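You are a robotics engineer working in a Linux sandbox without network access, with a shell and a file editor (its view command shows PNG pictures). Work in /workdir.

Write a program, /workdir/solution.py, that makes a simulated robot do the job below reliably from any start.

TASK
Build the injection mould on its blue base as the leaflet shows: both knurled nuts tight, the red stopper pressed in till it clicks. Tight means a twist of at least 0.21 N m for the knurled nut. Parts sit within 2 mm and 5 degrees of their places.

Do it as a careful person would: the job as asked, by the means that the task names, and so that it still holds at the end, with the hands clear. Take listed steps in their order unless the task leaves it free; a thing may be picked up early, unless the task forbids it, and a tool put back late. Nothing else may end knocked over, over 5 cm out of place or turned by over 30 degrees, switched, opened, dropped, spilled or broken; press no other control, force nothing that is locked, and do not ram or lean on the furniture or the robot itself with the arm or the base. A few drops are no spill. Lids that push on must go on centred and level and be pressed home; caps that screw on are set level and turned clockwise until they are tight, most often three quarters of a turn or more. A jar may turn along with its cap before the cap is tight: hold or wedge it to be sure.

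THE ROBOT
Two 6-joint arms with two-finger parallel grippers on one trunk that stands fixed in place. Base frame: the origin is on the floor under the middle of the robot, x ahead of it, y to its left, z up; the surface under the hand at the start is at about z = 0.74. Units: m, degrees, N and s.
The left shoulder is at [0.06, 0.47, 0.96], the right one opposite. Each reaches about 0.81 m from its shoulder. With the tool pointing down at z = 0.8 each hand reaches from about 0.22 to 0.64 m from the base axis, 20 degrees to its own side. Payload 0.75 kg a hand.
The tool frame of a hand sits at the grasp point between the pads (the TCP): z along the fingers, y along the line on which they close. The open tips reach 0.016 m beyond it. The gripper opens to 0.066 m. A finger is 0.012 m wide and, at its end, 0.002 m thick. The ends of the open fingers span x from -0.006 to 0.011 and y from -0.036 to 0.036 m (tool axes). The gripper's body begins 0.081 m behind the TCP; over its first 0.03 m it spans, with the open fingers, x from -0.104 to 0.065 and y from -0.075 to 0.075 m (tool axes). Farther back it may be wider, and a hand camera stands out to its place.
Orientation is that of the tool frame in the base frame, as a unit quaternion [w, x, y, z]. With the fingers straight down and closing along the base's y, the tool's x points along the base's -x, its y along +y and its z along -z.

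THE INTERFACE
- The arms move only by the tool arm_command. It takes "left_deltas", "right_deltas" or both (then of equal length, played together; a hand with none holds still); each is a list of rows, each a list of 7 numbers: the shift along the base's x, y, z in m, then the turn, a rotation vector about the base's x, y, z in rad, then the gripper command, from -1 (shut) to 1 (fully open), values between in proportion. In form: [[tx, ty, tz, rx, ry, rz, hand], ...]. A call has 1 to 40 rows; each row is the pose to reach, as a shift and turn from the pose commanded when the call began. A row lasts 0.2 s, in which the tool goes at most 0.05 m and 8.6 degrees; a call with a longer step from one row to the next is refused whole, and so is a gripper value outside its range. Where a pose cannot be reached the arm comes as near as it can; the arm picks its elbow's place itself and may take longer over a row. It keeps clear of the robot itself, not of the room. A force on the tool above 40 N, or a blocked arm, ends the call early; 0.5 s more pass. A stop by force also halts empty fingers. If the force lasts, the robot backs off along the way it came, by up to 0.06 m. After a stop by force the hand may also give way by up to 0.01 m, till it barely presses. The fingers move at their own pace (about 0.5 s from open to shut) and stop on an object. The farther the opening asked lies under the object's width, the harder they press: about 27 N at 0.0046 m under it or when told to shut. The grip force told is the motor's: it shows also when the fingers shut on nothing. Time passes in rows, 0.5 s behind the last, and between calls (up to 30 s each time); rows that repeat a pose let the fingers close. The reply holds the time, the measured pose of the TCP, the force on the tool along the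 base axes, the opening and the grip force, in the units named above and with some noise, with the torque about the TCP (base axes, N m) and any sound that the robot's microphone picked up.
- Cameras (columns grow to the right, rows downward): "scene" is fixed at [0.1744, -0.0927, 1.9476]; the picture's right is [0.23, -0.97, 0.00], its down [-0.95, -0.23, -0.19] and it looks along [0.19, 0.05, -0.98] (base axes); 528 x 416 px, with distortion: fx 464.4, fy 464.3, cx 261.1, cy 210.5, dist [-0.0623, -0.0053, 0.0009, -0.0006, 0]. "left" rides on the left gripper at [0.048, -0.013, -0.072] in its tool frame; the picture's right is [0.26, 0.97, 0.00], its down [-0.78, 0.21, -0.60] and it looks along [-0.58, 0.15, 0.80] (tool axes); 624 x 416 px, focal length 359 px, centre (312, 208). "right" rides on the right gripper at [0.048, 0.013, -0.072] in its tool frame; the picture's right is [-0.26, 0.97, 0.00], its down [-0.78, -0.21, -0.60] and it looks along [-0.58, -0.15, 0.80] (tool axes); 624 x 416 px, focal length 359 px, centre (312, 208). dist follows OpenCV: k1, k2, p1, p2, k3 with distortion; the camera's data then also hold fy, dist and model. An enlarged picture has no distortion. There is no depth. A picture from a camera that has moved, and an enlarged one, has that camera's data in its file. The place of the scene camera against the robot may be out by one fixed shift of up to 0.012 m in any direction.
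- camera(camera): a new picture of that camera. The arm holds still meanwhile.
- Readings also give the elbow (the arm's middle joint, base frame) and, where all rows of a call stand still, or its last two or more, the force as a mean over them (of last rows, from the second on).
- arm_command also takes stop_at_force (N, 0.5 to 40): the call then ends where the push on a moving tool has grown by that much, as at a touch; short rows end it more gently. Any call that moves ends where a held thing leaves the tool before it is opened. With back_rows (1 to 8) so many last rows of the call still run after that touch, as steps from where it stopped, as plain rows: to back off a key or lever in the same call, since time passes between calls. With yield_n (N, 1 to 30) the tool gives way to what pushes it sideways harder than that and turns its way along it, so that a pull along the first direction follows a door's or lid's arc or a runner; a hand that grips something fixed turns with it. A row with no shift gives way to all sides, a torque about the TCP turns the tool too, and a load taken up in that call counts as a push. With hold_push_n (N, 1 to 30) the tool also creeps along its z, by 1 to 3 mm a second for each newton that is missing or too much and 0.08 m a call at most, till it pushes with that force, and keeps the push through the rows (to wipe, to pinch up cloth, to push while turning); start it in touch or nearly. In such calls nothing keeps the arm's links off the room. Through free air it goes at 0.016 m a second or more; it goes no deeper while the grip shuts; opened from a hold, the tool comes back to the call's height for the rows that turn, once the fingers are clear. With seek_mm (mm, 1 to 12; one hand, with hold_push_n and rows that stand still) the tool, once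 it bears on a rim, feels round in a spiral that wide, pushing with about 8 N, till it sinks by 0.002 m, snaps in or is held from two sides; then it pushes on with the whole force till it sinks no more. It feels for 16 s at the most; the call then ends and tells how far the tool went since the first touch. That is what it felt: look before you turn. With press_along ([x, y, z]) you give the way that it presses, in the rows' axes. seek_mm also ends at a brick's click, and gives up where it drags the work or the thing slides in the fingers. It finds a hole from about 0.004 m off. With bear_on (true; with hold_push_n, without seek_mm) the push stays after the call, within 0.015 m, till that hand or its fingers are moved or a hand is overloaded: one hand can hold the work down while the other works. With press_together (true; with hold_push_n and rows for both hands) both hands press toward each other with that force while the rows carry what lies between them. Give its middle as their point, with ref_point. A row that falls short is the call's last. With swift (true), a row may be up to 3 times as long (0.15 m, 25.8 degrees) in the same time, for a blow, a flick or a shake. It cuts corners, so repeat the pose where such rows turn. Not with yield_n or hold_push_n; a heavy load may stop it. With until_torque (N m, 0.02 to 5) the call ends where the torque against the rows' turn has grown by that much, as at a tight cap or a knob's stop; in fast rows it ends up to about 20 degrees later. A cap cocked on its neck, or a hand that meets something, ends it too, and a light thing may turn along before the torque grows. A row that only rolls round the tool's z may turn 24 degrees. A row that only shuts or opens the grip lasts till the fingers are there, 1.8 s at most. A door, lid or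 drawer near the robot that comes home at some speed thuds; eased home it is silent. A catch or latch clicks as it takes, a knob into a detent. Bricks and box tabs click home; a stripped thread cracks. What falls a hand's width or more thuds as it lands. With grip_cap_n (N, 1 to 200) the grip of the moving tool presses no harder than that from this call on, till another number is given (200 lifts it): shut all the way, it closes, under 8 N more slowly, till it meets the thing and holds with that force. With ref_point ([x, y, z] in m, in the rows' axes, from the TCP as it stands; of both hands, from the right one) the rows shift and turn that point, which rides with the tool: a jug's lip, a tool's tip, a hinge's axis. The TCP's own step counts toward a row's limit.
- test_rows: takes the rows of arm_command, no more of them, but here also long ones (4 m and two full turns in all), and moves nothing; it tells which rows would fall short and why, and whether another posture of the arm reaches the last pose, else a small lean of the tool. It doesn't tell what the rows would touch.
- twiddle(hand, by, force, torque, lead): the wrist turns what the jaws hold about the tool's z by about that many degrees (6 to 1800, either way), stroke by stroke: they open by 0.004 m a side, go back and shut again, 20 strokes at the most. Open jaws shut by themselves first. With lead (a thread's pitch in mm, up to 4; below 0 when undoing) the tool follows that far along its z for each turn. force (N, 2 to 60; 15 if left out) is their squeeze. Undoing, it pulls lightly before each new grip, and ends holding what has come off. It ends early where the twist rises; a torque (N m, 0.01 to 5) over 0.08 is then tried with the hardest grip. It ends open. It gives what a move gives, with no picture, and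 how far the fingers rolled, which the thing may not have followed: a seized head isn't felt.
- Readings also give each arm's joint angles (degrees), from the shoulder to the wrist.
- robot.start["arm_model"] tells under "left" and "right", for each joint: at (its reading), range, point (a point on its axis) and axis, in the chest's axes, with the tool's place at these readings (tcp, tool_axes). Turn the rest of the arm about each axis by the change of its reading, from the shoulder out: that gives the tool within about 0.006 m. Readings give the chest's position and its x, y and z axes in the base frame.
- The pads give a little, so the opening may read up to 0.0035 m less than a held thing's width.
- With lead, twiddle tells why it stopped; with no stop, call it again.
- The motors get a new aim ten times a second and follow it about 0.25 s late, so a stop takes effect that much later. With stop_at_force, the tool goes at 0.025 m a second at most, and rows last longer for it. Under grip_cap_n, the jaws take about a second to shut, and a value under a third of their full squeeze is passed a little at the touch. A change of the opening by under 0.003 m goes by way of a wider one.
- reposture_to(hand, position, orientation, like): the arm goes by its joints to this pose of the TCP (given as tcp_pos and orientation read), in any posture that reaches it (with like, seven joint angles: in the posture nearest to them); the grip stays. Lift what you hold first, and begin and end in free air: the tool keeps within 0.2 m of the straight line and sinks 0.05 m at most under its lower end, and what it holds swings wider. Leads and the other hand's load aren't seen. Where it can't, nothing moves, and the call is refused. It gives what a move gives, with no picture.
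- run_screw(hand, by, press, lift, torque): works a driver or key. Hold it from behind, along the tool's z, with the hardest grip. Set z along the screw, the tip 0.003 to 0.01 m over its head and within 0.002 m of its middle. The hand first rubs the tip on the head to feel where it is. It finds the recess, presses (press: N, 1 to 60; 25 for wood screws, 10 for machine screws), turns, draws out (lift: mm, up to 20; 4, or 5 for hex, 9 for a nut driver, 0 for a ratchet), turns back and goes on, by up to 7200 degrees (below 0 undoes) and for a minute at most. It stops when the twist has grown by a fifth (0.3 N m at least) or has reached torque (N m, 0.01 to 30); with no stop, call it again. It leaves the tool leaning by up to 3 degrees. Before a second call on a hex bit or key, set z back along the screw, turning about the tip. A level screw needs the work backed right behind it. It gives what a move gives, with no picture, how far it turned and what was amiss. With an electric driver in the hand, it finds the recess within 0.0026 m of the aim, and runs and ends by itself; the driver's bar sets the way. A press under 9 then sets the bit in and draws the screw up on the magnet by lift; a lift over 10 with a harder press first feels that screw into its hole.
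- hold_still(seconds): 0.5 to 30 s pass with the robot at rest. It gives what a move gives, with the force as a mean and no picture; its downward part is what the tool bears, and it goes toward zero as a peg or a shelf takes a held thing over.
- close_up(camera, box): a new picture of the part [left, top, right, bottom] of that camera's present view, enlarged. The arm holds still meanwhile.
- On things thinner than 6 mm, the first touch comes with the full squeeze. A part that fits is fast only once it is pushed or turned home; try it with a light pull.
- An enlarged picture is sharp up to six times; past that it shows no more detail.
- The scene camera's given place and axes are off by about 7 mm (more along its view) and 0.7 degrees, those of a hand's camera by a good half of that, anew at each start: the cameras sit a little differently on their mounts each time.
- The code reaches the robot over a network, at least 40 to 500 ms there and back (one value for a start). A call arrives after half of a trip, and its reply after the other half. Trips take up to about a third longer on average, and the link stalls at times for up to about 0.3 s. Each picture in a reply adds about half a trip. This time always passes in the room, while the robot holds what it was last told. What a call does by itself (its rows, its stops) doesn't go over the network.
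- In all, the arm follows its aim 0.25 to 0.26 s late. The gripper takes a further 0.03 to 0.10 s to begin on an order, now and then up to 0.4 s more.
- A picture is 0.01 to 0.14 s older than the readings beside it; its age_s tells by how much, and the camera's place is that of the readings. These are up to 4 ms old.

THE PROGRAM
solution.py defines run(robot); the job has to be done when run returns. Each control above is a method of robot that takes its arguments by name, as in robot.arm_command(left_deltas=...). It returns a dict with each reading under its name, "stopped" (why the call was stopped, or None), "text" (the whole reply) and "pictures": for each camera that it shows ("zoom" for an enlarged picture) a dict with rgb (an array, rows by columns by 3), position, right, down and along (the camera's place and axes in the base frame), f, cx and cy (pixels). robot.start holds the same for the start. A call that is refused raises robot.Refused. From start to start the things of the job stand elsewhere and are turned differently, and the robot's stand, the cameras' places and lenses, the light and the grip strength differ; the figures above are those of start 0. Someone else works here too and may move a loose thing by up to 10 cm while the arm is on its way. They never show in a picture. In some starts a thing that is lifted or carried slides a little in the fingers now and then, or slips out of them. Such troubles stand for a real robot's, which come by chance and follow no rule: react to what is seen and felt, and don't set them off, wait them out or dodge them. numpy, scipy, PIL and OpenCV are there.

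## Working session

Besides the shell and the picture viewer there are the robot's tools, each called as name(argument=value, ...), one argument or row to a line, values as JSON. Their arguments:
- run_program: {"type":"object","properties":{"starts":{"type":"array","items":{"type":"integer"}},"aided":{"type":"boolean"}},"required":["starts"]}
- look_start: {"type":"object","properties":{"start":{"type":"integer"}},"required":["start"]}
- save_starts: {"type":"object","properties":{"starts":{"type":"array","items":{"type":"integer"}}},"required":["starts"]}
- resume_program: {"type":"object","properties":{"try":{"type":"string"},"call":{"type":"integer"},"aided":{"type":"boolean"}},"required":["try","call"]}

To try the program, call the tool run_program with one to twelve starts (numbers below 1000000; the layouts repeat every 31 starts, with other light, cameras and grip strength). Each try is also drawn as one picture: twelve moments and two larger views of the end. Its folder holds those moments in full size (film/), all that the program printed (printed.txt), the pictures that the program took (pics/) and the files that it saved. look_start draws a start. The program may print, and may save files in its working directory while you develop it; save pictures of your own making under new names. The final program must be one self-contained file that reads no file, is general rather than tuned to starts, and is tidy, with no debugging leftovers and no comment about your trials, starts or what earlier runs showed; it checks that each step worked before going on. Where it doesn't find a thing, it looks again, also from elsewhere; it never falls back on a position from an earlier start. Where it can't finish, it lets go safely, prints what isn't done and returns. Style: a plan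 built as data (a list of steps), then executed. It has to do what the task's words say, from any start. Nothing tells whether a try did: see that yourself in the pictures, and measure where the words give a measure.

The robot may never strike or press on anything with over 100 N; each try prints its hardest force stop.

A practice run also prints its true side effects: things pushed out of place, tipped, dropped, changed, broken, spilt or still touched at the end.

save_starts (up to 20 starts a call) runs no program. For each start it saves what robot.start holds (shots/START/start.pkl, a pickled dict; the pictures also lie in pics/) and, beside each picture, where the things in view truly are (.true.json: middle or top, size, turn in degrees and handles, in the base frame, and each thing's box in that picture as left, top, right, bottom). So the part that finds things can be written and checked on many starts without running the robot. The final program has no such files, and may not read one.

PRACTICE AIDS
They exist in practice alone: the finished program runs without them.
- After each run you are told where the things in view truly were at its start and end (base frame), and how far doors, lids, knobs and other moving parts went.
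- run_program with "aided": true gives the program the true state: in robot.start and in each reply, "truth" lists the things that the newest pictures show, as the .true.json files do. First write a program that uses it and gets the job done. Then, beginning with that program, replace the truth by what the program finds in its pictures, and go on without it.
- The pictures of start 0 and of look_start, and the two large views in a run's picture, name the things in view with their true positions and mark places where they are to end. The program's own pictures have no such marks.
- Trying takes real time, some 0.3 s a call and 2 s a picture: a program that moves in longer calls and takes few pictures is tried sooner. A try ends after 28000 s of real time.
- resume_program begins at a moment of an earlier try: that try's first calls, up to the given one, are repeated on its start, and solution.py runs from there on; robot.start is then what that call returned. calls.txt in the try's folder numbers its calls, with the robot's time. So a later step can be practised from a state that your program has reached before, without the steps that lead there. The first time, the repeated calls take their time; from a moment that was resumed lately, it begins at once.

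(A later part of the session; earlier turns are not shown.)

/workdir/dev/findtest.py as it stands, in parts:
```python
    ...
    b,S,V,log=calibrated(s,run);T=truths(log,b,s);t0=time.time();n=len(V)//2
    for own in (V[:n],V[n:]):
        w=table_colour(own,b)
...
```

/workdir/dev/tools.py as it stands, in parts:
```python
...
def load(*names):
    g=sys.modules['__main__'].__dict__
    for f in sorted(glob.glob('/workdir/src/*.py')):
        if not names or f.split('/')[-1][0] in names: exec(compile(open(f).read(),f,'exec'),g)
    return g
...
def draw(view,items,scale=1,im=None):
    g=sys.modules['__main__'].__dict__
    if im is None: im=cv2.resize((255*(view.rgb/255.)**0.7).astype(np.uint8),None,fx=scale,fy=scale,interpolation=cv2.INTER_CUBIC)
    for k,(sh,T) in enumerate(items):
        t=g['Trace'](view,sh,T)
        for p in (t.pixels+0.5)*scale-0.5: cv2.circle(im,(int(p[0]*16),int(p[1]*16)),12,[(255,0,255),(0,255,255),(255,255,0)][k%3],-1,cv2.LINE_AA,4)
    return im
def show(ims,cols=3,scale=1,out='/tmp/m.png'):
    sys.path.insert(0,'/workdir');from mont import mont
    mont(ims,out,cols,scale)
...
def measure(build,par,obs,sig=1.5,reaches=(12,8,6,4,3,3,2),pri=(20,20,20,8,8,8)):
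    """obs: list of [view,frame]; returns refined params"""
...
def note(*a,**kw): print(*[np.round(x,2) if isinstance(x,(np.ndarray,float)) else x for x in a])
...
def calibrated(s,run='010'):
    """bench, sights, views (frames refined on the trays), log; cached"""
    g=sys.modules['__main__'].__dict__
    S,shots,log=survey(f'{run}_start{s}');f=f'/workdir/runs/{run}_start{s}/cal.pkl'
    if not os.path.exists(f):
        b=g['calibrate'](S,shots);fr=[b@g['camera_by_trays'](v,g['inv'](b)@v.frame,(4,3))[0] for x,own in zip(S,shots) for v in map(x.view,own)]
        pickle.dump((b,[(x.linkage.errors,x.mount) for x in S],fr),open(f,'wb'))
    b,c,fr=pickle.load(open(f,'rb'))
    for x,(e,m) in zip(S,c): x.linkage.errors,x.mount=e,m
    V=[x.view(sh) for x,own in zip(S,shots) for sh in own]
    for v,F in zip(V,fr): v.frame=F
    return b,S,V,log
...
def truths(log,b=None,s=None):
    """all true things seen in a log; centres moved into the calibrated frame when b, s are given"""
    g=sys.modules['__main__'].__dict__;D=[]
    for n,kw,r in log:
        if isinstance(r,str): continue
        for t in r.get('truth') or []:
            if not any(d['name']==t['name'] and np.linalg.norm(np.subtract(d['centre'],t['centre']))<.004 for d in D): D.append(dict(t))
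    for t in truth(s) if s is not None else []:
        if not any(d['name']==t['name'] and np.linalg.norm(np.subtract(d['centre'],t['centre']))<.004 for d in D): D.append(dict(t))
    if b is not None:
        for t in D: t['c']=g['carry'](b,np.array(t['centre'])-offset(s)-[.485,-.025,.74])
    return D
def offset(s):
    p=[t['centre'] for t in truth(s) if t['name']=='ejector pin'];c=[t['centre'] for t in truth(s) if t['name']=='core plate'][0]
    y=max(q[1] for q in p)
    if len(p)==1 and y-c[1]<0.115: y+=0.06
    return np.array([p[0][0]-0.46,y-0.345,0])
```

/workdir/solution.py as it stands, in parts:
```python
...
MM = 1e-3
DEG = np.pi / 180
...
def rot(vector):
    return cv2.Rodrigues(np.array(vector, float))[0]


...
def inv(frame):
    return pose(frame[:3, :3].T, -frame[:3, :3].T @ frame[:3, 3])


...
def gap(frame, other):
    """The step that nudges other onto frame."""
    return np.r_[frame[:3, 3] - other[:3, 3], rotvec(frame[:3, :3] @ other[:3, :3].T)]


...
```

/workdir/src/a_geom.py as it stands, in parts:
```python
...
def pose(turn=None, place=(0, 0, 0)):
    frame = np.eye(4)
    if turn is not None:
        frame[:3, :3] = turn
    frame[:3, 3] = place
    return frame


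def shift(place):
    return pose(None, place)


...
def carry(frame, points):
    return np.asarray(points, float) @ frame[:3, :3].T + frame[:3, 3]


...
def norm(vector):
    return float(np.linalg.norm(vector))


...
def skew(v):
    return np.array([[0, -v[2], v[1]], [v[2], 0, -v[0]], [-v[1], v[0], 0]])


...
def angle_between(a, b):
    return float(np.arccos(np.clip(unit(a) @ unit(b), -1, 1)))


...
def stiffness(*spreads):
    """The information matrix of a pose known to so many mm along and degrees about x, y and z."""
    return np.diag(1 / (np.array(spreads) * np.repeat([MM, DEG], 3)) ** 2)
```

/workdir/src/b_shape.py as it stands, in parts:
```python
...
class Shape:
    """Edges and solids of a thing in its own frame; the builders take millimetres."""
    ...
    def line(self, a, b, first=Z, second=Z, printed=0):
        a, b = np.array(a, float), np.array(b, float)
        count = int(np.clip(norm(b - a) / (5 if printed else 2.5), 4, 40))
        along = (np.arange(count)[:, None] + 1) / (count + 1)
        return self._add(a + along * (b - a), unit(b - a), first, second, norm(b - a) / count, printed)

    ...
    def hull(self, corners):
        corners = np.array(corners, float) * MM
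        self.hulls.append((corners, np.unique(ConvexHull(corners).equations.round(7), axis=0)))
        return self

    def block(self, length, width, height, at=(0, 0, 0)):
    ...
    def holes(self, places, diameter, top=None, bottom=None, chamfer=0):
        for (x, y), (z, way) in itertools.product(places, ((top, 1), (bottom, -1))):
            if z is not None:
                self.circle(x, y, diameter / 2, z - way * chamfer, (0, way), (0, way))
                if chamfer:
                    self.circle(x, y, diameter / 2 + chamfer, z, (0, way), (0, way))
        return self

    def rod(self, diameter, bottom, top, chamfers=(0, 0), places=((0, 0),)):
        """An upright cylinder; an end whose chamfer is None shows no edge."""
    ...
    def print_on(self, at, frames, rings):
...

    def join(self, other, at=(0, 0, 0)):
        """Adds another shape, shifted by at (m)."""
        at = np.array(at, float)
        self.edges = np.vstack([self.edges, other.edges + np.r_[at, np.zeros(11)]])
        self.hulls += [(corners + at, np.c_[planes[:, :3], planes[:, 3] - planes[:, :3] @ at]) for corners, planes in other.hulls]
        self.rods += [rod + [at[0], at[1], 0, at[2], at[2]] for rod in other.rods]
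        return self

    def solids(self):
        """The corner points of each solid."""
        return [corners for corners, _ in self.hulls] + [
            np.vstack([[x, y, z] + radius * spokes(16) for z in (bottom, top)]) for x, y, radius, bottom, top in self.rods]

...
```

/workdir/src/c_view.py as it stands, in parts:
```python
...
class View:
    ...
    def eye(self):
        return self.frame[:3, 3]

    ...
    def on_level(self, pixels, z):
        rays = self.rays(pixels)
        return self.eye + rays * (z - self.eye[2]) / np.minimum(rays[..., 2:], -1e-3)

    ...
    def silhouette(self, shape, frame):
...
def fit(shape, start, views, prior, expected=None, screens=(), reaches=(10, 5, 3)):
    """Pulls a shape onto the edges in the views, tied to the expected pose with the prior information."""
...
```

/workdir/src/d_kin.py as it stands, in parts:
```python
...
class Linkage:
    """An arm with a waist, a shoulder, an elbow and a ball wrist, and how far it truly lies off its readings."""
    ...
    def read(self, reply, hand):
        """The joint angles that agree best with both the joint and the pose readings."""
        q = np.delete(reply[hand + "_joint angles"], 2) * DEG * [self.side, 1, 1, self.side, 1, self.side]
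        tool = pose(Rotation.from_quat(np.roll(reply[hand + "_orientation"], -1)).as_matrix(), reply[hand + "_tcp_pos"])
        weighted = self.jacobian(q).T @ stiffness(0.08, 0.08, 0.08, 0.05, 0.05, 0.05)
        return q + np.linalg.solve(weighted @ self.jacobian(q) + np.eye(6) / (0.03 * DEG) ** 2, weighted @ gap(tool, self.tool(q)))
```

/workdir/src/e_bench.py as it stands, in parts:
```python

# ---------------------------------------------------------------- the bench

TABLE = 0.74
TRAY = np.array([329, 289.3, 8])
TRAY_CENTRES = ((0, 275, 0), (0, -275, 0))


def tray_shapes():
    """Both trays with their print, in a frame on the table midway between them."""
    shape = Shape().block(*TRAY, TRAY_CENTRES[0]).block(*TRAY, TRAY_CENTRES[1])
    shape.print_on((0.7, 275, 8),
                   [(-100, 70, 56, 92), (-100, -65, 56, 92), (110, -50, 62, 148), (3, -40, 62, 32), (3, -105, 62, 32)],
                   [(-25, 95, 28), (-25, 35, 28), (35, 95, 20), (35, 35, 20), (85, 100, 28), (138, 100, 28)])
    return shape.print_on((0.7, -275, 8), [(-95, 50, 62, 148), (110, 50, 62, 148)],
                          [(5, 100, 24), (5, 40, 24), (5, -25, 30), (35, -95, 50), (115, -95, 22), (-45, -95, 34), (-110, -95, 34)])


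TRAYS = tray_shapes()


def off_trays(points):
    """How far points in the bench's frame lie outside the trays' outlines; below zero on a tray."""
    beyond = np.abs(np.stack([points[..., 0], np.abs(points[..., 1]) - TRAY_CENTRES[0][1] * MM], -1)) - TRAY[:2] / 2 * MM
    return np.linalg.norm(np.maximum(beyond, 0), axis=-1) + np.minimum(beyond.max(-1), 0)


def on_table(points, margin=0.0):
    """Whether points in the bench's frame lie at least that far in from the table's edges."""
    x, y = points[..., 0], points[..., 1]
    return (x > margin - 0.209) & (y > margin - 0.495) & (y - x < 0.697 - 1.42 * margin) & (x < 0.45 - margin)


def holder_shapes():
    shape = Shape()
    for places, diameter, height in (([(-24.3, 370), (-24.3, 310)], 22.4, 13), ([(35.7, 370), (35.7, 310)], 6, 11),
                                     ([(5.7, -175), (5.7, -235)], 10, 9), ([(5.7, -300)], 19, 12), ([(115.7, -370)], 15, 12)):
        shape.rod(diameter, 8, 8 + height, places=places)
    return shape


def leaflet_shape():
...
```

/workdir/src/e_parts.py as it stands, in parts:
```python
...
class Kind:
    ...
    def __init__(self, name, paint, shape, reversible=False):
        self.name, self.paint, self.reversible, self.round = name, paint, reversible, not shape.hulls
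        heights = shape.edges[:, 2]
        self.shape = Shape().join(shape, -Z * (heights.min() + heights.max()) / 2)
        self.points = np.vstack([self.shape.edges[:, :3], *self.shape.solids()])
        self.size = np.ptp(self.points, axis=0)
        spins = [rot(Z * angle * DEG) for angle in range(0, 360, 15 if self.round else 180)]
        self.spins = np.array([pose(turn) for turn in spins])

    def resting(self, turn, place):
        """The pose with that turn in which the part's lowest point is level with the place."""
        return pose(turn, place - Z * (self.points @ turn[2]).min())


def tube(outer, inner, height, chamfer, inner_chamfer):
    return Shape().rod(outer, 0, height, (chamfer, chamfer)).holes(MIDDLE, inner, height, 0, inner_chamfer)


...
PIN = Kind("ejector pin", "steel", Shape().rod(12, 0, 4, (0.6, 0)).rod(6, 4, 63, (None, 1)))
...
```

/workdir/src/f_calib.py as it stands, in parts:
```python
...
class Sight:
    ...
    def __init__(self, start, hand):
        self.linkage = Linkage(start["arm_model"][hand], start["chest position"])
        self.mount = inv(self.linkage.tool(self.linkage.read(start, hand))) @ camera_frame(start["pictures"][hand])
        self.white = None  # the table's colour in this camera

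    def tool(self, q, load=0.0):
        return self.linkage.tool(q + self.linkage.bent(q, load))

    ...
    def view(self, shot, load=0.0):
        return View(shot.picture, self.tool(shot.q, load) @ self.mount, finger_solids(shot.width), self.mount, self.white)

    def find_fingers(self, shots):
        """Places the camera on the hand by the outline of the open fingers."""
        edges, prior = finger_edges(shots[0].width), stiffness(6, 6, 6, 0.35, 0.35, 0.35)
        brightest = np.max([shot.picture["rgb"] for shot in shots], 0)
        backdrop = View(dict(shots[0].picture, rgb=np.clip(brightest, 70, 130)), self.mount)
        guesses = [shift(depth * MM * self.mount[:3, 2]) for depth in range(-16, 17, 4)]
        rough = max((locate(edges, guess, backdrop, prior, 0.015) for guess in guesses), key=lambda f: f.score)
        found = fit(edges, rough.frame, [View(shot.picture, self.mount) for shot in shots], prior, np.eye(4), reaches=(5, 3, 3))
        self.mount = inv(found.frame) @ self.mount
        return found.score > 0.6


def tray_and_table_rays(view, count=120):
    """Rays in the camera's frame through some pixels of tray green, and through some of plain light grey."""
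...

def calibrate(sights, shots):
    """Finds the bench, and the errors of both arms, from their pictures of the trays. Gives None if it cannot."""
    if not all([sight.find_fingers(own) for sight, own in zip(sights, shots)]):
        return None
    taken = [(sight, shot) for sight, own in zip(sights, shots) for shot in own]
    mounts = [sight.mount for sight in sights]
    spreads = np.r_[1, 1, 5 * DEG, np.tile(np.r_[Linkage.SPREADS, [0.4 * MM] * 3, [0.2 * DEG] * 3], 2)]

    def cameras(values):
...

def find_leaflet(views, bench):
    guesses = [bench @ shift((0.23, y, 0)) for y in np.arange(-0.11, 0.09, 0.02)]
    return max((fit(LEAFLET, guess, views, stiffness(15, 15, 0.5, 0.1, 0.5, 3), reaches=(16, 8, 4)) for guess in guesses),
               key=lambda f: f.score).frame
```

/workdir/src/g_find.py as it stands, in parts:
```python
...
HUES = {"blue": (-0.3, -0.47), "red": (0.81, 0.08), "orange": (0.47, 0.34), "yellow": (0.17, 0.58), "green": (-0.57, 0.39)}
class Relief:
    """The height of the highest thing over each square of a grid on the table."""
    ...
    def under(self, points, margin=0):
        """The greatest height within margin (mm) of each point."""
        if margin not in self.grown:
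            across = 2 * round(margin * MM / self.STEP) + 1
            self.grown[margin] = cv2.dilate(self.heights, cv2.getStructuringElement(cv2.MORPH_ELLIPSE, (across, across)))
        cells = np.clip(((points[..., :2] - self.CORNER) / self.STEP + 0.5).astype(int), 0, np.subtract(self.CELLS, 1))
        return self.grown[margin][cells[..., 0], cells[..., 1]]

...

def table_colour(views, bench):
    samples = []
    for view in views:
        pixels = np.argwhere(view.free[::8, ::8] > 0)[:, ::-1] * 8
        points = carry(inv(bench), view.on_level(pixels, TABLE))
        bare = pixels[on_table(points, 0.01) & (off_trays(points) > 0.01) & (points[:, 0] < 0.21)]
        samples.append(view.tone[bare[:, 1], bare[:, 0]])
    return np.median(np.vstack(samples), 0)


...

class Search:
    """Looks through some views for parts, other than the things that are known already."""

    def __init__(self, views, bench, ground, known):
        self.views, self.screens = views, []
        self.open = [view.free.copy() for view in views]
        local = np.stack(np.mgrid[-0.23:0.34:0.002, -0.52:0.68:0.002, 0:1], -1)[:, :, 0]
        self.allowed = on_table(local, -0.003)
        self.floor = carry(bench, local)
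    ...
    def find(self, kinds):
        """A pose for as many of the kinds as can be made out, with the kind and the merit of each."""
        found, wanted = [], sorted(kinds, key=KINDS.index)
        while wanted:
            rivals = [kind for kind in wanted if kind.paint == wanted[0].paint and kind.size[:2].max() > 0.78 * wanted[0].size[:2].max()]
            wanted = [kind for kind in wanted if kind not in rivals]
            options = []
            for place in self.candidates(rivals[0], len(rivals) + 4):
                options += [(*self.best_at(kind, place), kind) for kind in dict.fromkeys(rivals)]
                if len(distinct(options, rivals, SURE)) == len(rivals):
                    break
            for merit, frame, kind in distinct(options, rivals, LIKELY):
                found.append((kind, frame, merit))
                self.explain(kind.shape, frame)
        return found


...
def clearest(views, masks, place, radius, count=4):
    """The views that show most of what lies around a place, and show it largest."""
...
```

View /tmp/m.png

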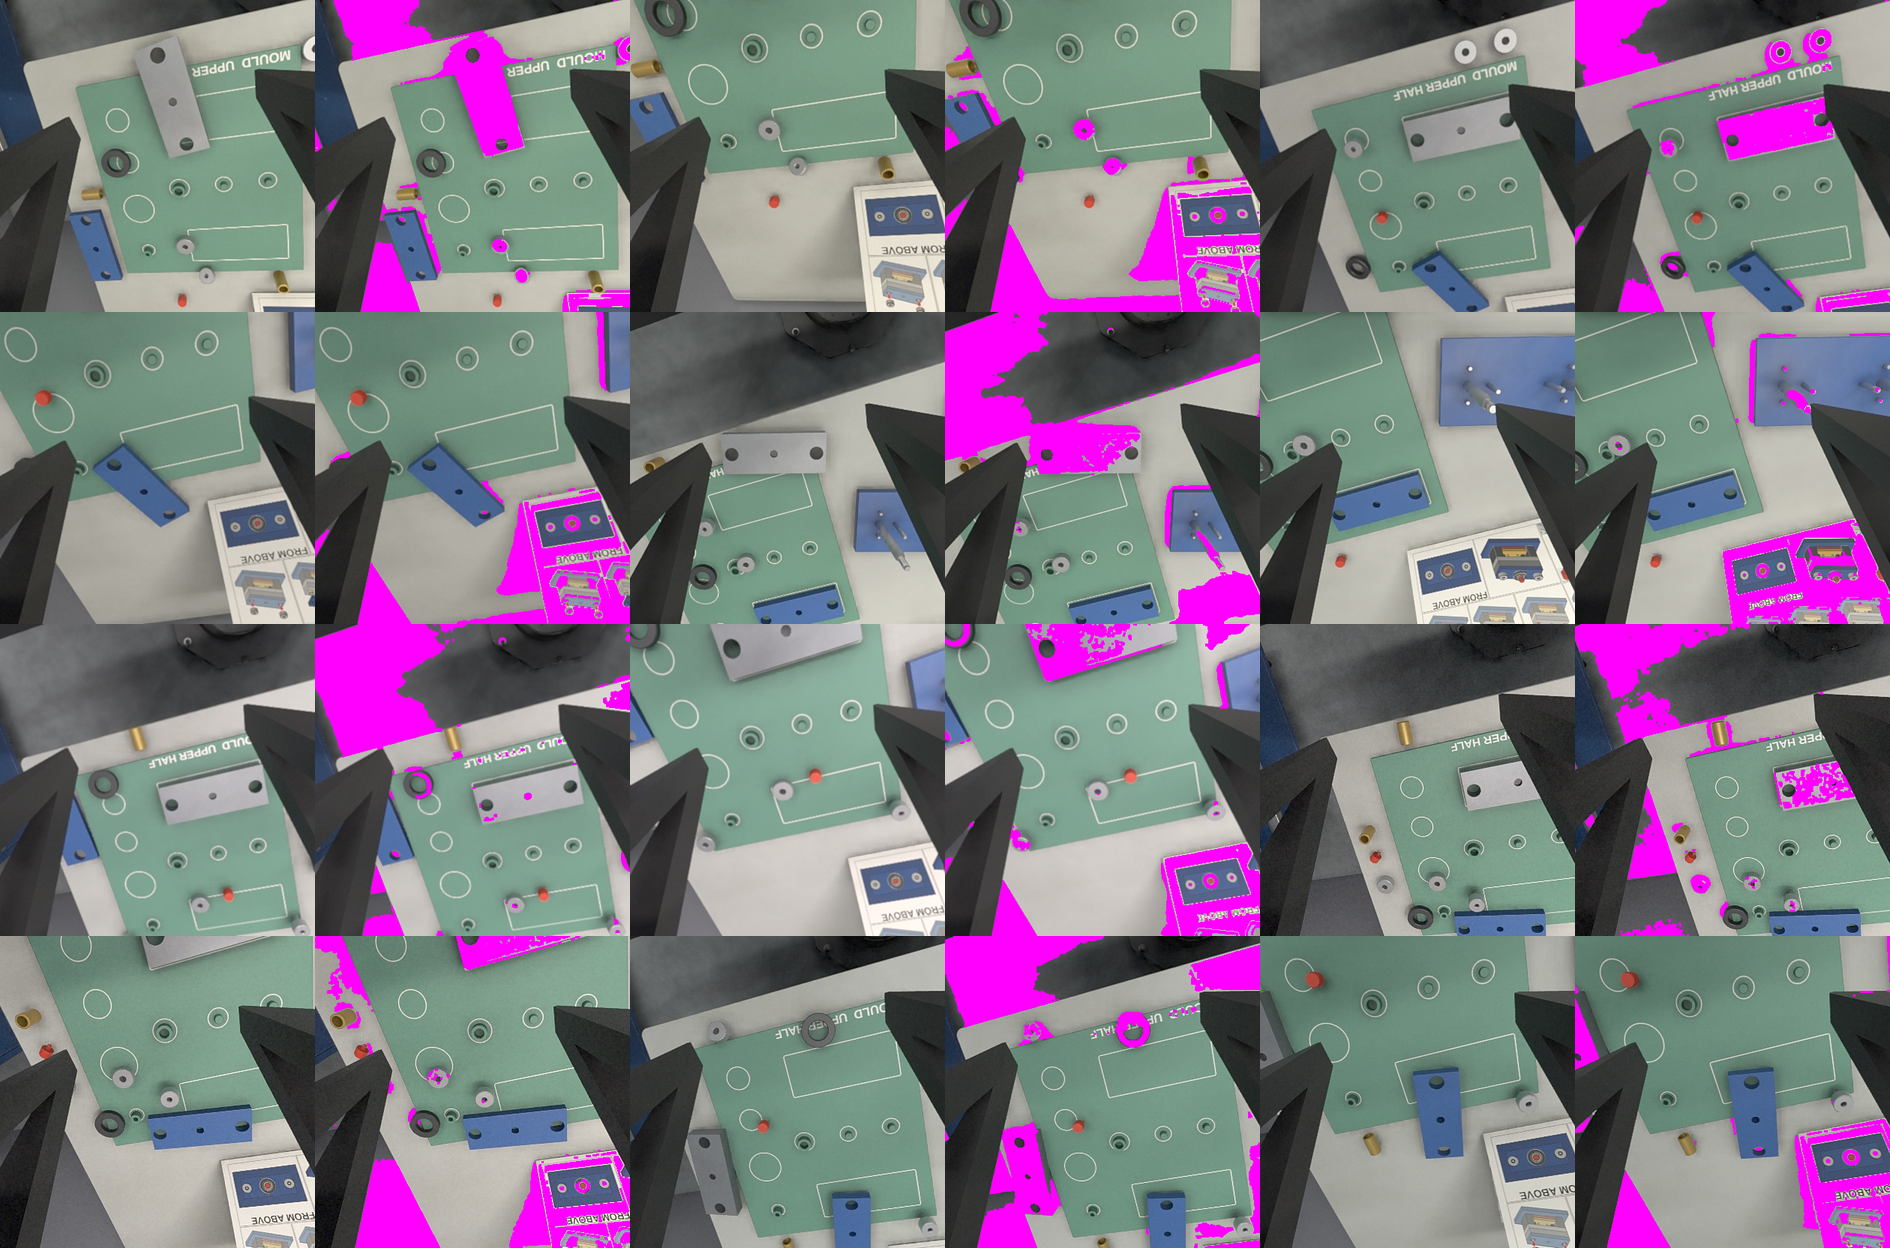

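```bash
cd /workdir && python3 - <<'E'
s=open('src/b_shape.py').read()
a=s.index("    def join(");b=s.index("    def solids(")
s=s[:a]+'''    def join(self, other, frame):
        """Adds another shape that stands upright at that pose."""
        turn, e = frame[:3, :3], other.edges
        turned = (e[:, 3:12].reshape(-1, 3) @ turn.T).reshape(-1, 9)
        self.edges = np.vstack([self.edges, np.c_[carry(frame, e[:, :3]), turned, e[:, 12:]]])
        self.hulls += [(carry(frame, corners), planes @ inv(frame)) for corners, planes in other.hulls]
        self.rods += [np.r_[carry(frame, (x, y, 0))[:2], radius, np.add(ends, frame[2, 3])] for x, y, radius, *ends in other.rods]
        return self

'''+s[b:]
open('src/b_shape.py','w').write(s)
s=open('src/e_parts.py').read()
s=s.replace("-Z * (heights.min() + heights.max()) / 2)","shift(-Z * (heights.min() + heights.max()) / 2))")
open('src/e_parts.py','w').write(s)

open('src/e_bench.py','w').write('''

# ---------------------------------------------------------------- the bench

TABLE = 0.74
TRAY = np.array([329, 289.3, 8])
TRAY_OFFSET = 275
PIN_SOCKETS = ((-24.3, 370), (-24.3, 310))

# Both trays, with their print and their holders, in a frame on the table midway between them.
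TRAYS = (
    Shape().block(*TRAY, (0, TRAY_OFFSET, 0))
    .print_on((0.7, TRAY_OFFSET, 8),
              [(-100, 70, 56, 92), (-100, -65, 56, 92), (110, -50, 62, 148), (3, -40, 62, 32), (3, -105, 62, 32)],
              [(-25, 95, 28), (-25, 35, 28), (35, 95, 20), (35, 35, 20), (85, 100, 28), (138, 100, 28)])
    .rod(22.4, 8, 21, places=PIN_SOCKETS).rod(6, 8, 19, places=[(35.7, 370), (35.7, 310)]),
    Shape().block(*TRAY, (0, -TRAY_OFFSET, 0))
    .print_on((0.7, -TRAY_OFFSET, 8), [(-95, 50, 62, 148), (110, 50, 62, 148)],
              [(5, 100, 24), (5, 40, 24), (5, -25, 30), (35, -95, 50), (115, -95, 22), (-45, -95, 34), (-110, -95, 34)])
    .rod(10, 8, 17, places=[(5.7, -175), (5.7, -235)]).rod(19, 8, 19.5, places=[(5.7, -300)])
    .rod(15, 8, 20, places=[(115.7, -370)]),
)


def leaflet_shape():
    up, face = rot(Y * 28 * DEG) @ Z * 297, -rot(Y * 28 * DEG) @ X
    left, right = np.array([0, 210, 3]), np.array([0, -210, 3])
    shape = Shape().line(left, right, face, face).line(left, left + up, face, face).line(right, right + up, face, face)
    return shape.hull([corner + way for corner in (left, right) for way in (-3 * Z, up, up * X)])


LEAFLET = leaflet_shape()


def off_trays(points):
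    """How far points in the bench's frame lie outside the trays' outlines; below zero on a tray."""
    beyond = np.abs(np.stack([points[..., 0], np.abs(points[..., 1]) - TRAY_OFFSET * MM], -1)) - TRAY[:2] / 2 * MM
    return np.linalg.norm(np.maximum(beyond, 0), axis=-1) + np.minimum(beyond.max(-1), 0)


def on_table(points, margin=0.0):
    """Whether points in the bench's frame lie at least that far in from the table's edges."""
    x, y = points[..., 0], points[..., 1]
    return (x > margin - 0.209) & (y > margin - 0.495) & (y - x < 0.697 - 1.42 * margin) & (x < 0.45 - margin)
''')

s=open('src/f_calib.py').read()
a=s.index("def calibrate(")
s=s[:a]+'''Bench = namedtuple("Bench", "frame trays pins")


def calibrate(sights, shots):
    """Finds the bench, and the errors of both arms, from their pictures of the trays. Gives None if it cannot."""
    if not all([sight.find_fingers(own) for sight, own in zip(sights, shots)]):
        return None
    taken = [(sight, shot) for sight, own in zip(sights, shots) for shot in own]
    mounts = [sight.mount for sight in sights]
    spreads = np.r_[0.2, 0.2, 2 * DEG, 2 * MM, 2 * MM, 0.2 * DEG, np.tile(np.r_[Linkage.SPREADS, [0.4 * MM] * 3, [0.2 * DEG] * 3], 2)]

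    def adopt(values):
        """Takes the values on; gives the poses of the bench and both trays, and of each picture's camera."""
        values = values * spreads
        for sight, mount, own in zip(sights, mounts, values[6:].reshape(2, -1)):
            sight.linkage.errors, sight.mount = own[:9], pose(rot(own[12:]), own[9:12]) @ mount
        return ([pose(rot(Z * yaw), (0.5 + x, y, TABLE)) for x, y, yaw in values[:3] + np.outer((0, 1, -1), values[3:6])],
                [sight.tool(shot.q) @ sight.mount for sight, shot in taken])

    def colour_misfit(values):
        frames, cameras = adopt(values)
        misfit = [values]
        for camera, rays in zip(inv(frames[0]) @ cameras, samples):
            for way, own in zip((1, -1), rays):
                own = own @ camera[:3, :3].T
                off = way * off_trays(camera[:3, 3] + own * (TRAY[2] * MM - camera[2, 3]) / np.minimum(own[:, 2:], -0.1))
                misfit.append(np.sqrt(np.log1p((np.maximum(off, 0) / scale) ** 2)))
        return np.concatenate(misfit)

    def edge_misfit(values):
        frames, cameras = adopt(values)
        misfit = [values]
        for picture, tray, seen, weights in sightings:
            off = weights @ gap(inv(cameras[picture]) @ frames[1 + tray] @ seen, np.eye(4))
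            misfit.append(off / (1 + off @ off / 30) ** 0.4)
        return np.concatenate(misfit)

    samples = [tray_and_table_rays(sight.view(shot)) for sight, shot in taken]
    values = np.zeros(len(spreads))
    for scale in (0.05, 0.012, 0.004):
        values = least_squares(colour_misfit, values, max_nfev=12).x
    for reaches in ((16, 10, 6, 4, 3), (8, 5, 3)):
        frames = adopt(values)[0]
        sightings = [(picture, tray, *seen) for picture, (sight, shot) in enumerate(taken) for tray in (0, 1)
                     if (seen := camera_by(TRAYS[tray], frames[1 + tray], sight.view(shot), reaches))]
        values = least_squares(edge_misfit, values, max_nfev=15).x
    misfit = np.linalg.norm(edge_misfit(values)[len(values):].reshape(-1, 6), axis=1)
    note("calibration", (values * spreads)[:6] / np.tile([MM, MM, DEG], 2), *[s.linkage.errors / DEG for s in sights], misfit.round(0))
    agreeing = [taken[sighting[0]][0] for sighting, off in zip(sightings, misfit) if off < 4]
    if min(agreeing.count(sight) for sight in sights) < 5:
        return None
    bench, left, right = adopt(values)[0]
    for sight, own in zip(sights, shots):
        sight.white = table_colour([sight.view(shot) for shot in own], bench)
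    return Bench(bench, Shape().join(TRAYS[0], left).join(TRAYS[1], right), carry(left, np.c_[PIN_SOCKETS, [TRAY[2]] * 2] * MM))


def camera_by(shape, frame, view, reaches):
    """The camera's pose against a shape as the picture shows it, and weights for a misfit in its own axes."""
    found = fit(shape, frame, [view], stiffness(8, 8, 8, 2, 2, 2), reaches=reaches)
    if found.score < 0.45 or found.support < 30:
        return None
    turn = view.frame[:3, :3]
    change = np.block([[turn, skew(view.eye - found.frame[:3, 3]) @ turn], [np.zeros((3, 3)), turn]])
    spread = np.linalg.inv(change.T @ found.information @ change + 1e-3 * np.eye(6)) + np.linalg.inv(stiffness(0.4, 0.4, 0.4, 0.08, 0.08, 0.08))
    return inv(found.frame) @ view.frame, np.linalg.cholesky(np.linalg.inv(spread)).T


def anchored(view, bench):
    """The view, its camera set right by what it shows of the trays."""
    around = shift(view.eye)
    found = fit(Shape().join(bench.trays, inv(around)), around, [view], stiffness(1, 1, 1, 0.2, 0.2, 0.2), reaches=(8, 4, 3))
    if found.score > 0.45 and found.support > 30:
        view.frame = around @ inv(found.frame) @ view.frame
    return view


def table_colour(views, bench):
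    samples = []
    for view in views:
        pixels = np.argwhere(view.free[::8, ::8] > 0)[:, ::-1] * 8
        points = carry(inv(bench), view.on_level(pixels, TABLE))
        bare = pixels[on_table(points, 0.01) & (off_trays(points) > 0.01) & (points[:, 0] < 0.21)]
        samples.append(view.tone[bare[:, 1], bare[:, 0]])
    return np.median(np.vstack(samples), 0)


'''+s[s.index("def find_leaflet"):]
s=s.replace("        self.white = None  # the table's colour in this camera\n","        self.backdrop = None  # the table's colour in this camera, and the trays\n").replace("self.mount, self.white)","self.mount, self.backdrop)")
s=s.replace('''    for sight, own in zip(sights, shots):
        sight.white = table_colour([sight.view(shot) for shot in own], bench)
    return Bench(bench, Shape().join(TRAYS[0], left).join(TRAYS[1], right), carry''','''    trays = Shape().join(TRAYS[0], left).join(TRAYS[1], right)
    for sight, own in zip(sights, shots):
        sight.backdrop = table_colour([sight.view(shot) for shot in own], bench), trays
    return Bench(bench, trays, carry''')
open('src/f_calib.py','w').write(s)
s=open('src/c_view.py').read().replace("white","backdrop");open('src/c_view.py','w').write(s)

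s=open('src/g_find.py').read()
a=s.index("def table_colour");b=s.index("class Search")
s=s[:a]+'''def disc(across):
    return cv2.getStructuringElement(cv2.MORPH_ELLIPSE, (int(across) // 2 * 2 + 1,) * 2)


def painted(view, paint):
    """Which pixels have that paint."""
    if paint not in view.masks:
        table, trays = view.backdrop
        red, green, blue = cv2.split(np.log((cv2.blur(view.tone, (3, 3)) - 15) / (table - 15)).astype(np.float32))
        a, b, light = red - green, green - blue, (red + green + blue) / 3
        scale = view.focal * MM / (view.eye[2] - TABLE + 0.03)
        if paint in HUES:
            x, y = np.divide(HUES[paint], norm(HUES[paint]) ** 2)
            mask = (a * x + b * y > 0.45) & (np.abs(b * x - a * y) < 0.3 * (a * x + b * y)) & ((paint != "green") | (b > 0.235))
        elif paint == "black":
            mask = (light < -0.45) & (np.abs(b) < 0.14) & (a < 0.12) & (a > np.where(light < -1.1, -0.36, -0.12))
        else:
            sharp = (cv2.morphologyEx(light, cv2.MORPH_GRADIENT, disc(3)) > 0.07).astype(np.uint8)
            apart = cv2.morphologyEx(sharp, cv2.MORPH_CLOSE, disc(9 * scale)) | view.silhouette(trays, np.eye(4))
            mask = (np.abs(a + 0.02) < 0.13) & (np.abs(b + 0.03) < 0.1) & (light > -1.0) & ((apart > 0) | (cv2.blur(b, (5, 5)) < -0.028))
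        view.masks[paint] = cv2.morphologyEx(mask.astype(np.uint8), cv2.MORPH_OPEN, disc(max(3, (6 if paint == "steel" else 2) * scale)))
    return view.masks[paint]


'''+s[b:]
s=s.replace('''            across = 2 * round(margin * MM / self.STEP) + 1
            self.grown[margin] = cv2.dilate(self.heights, cv2.getStructuringElement(cv2.MORPH_ELLIPSE, (across, across)))''','''            self.grown[margin] = cv2.dilate(self.heights, disc(2 * round(margin * MM / self.STEP) + 1))''')
s=s.replace("kind.size[:2].max() > 0.78 * wanted[0].size[:2].max()]","kind.size.max() > 0.8 * wanted[0].size.max()]")
open('src/g_find.py','w').write(s)
s=open('dev/tools.py').read()
s=s.replace("fr=[b@g['camera_by_trays'](v,g['inv'](b)@v.frame,(4,3))[0] for","fr=[g['anchored'](v,b).frame for").replace("(x.linkage.errors,x.mount) for","(x.linkage.errors,x.mount,x.backdrop) for").replace("for x,(e,m) in zip(S,c): x.linkage.errors,x.mount=e,m","for x,e in zip(S,c): x.linkage.errors,x.mount,x.backdrop=e")
s=s.replace("g['carry'](b,np.array(t['centre'])-offset(s)","g['carry'](b.frame,np.array(t['centre'])-offset(s)*(1 if s%31 else .5)")
open('dev/tools.py','w').write(s)
s=open('dev/findtest.py').read()
a=s.index("    for own in");b=s.index("    kinds=")
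s=s[:a]+'''    flat=Shape();flat.hulls=b.trays.hulls;hold=Shape();hold.rods=b.trays.rods
    se=Search(V,b.frame,Relief([(flat,np.eye(4))]),[(LEAFLET,find_leaflet(V,b.frame)),(hold,np.eye(4))]+[(PIN.shape,PIN.resting(np.eye(3),p)) for p in b.pins])
'''+s[b:]
open('dev/findtest.py','w').write(s)
E
rm runs/*/cal.pkl; export OMP_NUM_THREADS=1; (python3 dev/findtest.py 010 0 1 2 3 4 5 & python3 dev/findtest.py 010 6 7 8 9 10 11; wait) | sed -E 's/^(calibration[^]]*\]).*\[/\1 [/'; python3 mont.py /tmp/m.png 1 1 /tmp/f??.png
```

```text
calibration [-21.35 -27.34  -0.07  -3.07   0.83  -0.26] [2. 1. 3. 2. 2. 2. 2. 1. 2. 1. 2. 4. 3. 3. 2. 2. 4. 2. 3.]
0 9s  [] cavity plate m0.72 e3.6 tilt 0/0 | top plate m0.77 e3.6 tilt 0/0 | guide bush m0.68 e3.6 tilt 89/90
calibration [-16.79 -76.12  -0.16   0.12   0.05   0.06] [1. 1. 1. 3. 1. 3. 2. 3. 2. 3. 3. 1. 2. 1. 2. 2. 3. 4. 2.]
6 9s  [] guide bush m0.53 e0.9 tilt 1/0
calibration [-17.65 -18.94   0.81  -0.6    0.65  -0.12] [3. 1. 2. 1. 2. 2. 3. 2. 1. 2. 1. 2. 2. 2. 2. 3. 1. 2.]
1 11s  [] ejector plate m0.67 e4.4 tilt 177/8 | spacer block m0.68 e5.9 tilt 0/0 | return spring m0.51 e0.5 tilt 0/0
calibration [ -15.33 -121.47    0.56   -0.83    0.74   -0.17] [1. 3. 1. 1. 2. 1. 1. 3. 2. 3. 2. 1. 2. 2. 3. 2. 3. 2.]
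7 9s  [] 
calibration [-14.01 -17.59   0.81  -0.03  -0.19   0.05] [2. 1. 2. 3. 2. 2. 3. 3. 3. 2. 1. 2. 2. 2. 2. 3. 3. 3.]
8 11s  [] guide bush m0.54 e0.6 tilt 1/0 | return spring m0.60 e0.8 tilt 44/0 | sprue bush m0.57 e3.6 tilt 14/0
calibration [ 37.22 -22.6    0.38  -0.73   0.78  -0.1 ] [4. 1. 1. 3. 2. 1. 2. 1. 1. 2. 2. 1. 2. 2. 2. 2. 3. 2. 2.]
2 12s MISSING  ['sprue bush'] top plate m0.79 e4.3 tilt 4/4 | guide bush m0.50 e2.2 tilt 1/0
calibration [ 35.76 -28.67  -0.54  -0.49  -0.21   0.09] [1. 2. 2. 1. 3. 3. 2. 3. 2. 2. 1. 2. 1. 3. 2. 2. 2. 3. 2. 3.]
9 10s  [] 
calibration [ -8.32 -24.63   0.23   0.1   -0.09   0.04] [3. 1. 2. 1. 3. 1. 2. 2. 3. 3. 1. 3. 2. 3. 3. 1. 2. 3. 2. 2.]
3 14s MISSING  ['sprue bush'] return spring m0.55 e1.2 tilt 0/0
calibration [35.84 21.14 -0.47 -0.91  0.19  0.03] [2. 2. 1. 2. 3. 3. 2. 2. 3. 2. 2. 2. 2. 3. 2. 2. 1. 1. 2.]
10 13s MISSING  ['sprue bush'] spacer block m0.53 e9.3 tilt 86/0 | dust stopper m0.73 e-1.0 tilt 90/None
calibration [  41.49 -120.54    0.06   -0.28    0.21    0.04] [2. 3. 3. 3. 3. 2. 2. 1. 3. 3. 2. 2. 2. 4. 1. 2. 2.]
4 11s  [] knurled nut m0.58 e-1.0 tilt 25/None
calibration [-23.13 -21.93   0.23  -0.55   0.58  -0.16] [2. 2. 2. 3. 3. 3. 2. 2. 2. 1. 2. 1. 2. 3. 1. 2. 3. 3. 3.]
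11 12s MISSING  ['sprue bush'] guide bush m0.56 e3.3 tilt 48/90 | knurled nut m0.60 e-1.0 tilt 18/None
calibration [-15.2  -72.7    0.46  -0.22   0.28   0.05] [2. 2. 1. 1. 1. 1. 2. 3. 3. 3. 2. 2. 1. 1. 2. 3. 3. 2.]
5 11s  [] guide bush m0.55 e1.0 tilt 1/0 | guide bush m0.52 e1.0 tilt 0/0 | return spring m0.54 e0.5 tilt 0/0
```

```bash
cd /workdir && cat > /tmp/a.py <<'E'
import sys;sys.path.insert(0,'dev')
from tools import *
load();ims=[]
def go(name,build,par,H,tilt=0):
    obs=[]
    for s in range(12):
        b,S,V,log=calibrated(s)
        for t in truths(log,b,s):
            if t['name']==name and t['tilt']==0:
                W=clearest(V,[v.free for v in V],t['c'],.016,6);T=fit(build(**par),shift(t['c']-Z*H*MM/2),W,stiffness(3,3,.3,.1,.1,1),reaches=(8,5,3)).frame
                obs+=[[v,T] for v in W if angle_between(v.eye-T[:3,3],Z)>25*DEG]
    obs=obs[:30]
    sh=measure(build,par,obs,sig=2,reaches=(5,4,3,3,2),pri=(.5,.5,.1,.05,.05,1))
    for v,T in obs[:18]:
        p=(v.pixels(T[:3,3]+Z*H*MM/2).astype(int).clip(25,[595,390]))*6;ims.append(draw(v,[(sh,T)],6)[p[1]-130:p[1]+130,p[0]-130:p[0]+130])
go('sprue bush',lambda d,sd,sh,hole:Shape().rod(sd,0,sh,(0,None)).rod(d,sh,32,(0,1)).holes(MIDDLE,hole,32,None,1),dict(d=24,sd=10,sh=17,hole=6),32)
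go('guide bush',lambda d,hole,c:tube(d,hole,31,c,0),dict(d=18,hole=13.4,c=.8),31)
show(ims,9,.8)
E
python3 /tmp/a.py | cut -c1-200
```

```text
d=23.87(0.07) sd=8.98(0.27) sh=19.17(0.16) hole=4.64(0.14) scores [0.65 0.7  0.63 0.66 0.71 0.56 0.5  0.65 0.58 0.7  0.66 0.62 0.62 0.63 0.68 0.62 0.59 0.73 0.67 0.63 0.65 0.66 0.7  0.72 0.75 0.69 0.7
d=16.95(0.09) hole=11.97(0.13) c=2.27(0.07) scores [0.76 0.78 0.83 0.71 0.88 0.78 0.81 0.8  0.81 0.78 0.84 0.72 0.79 0.81 0.79 0.74 0.8  0.75 0.79 0.8  0.74 0.8  0.8  0.73 0.66 0.71 0.73 0.78 0.73 0.7
```

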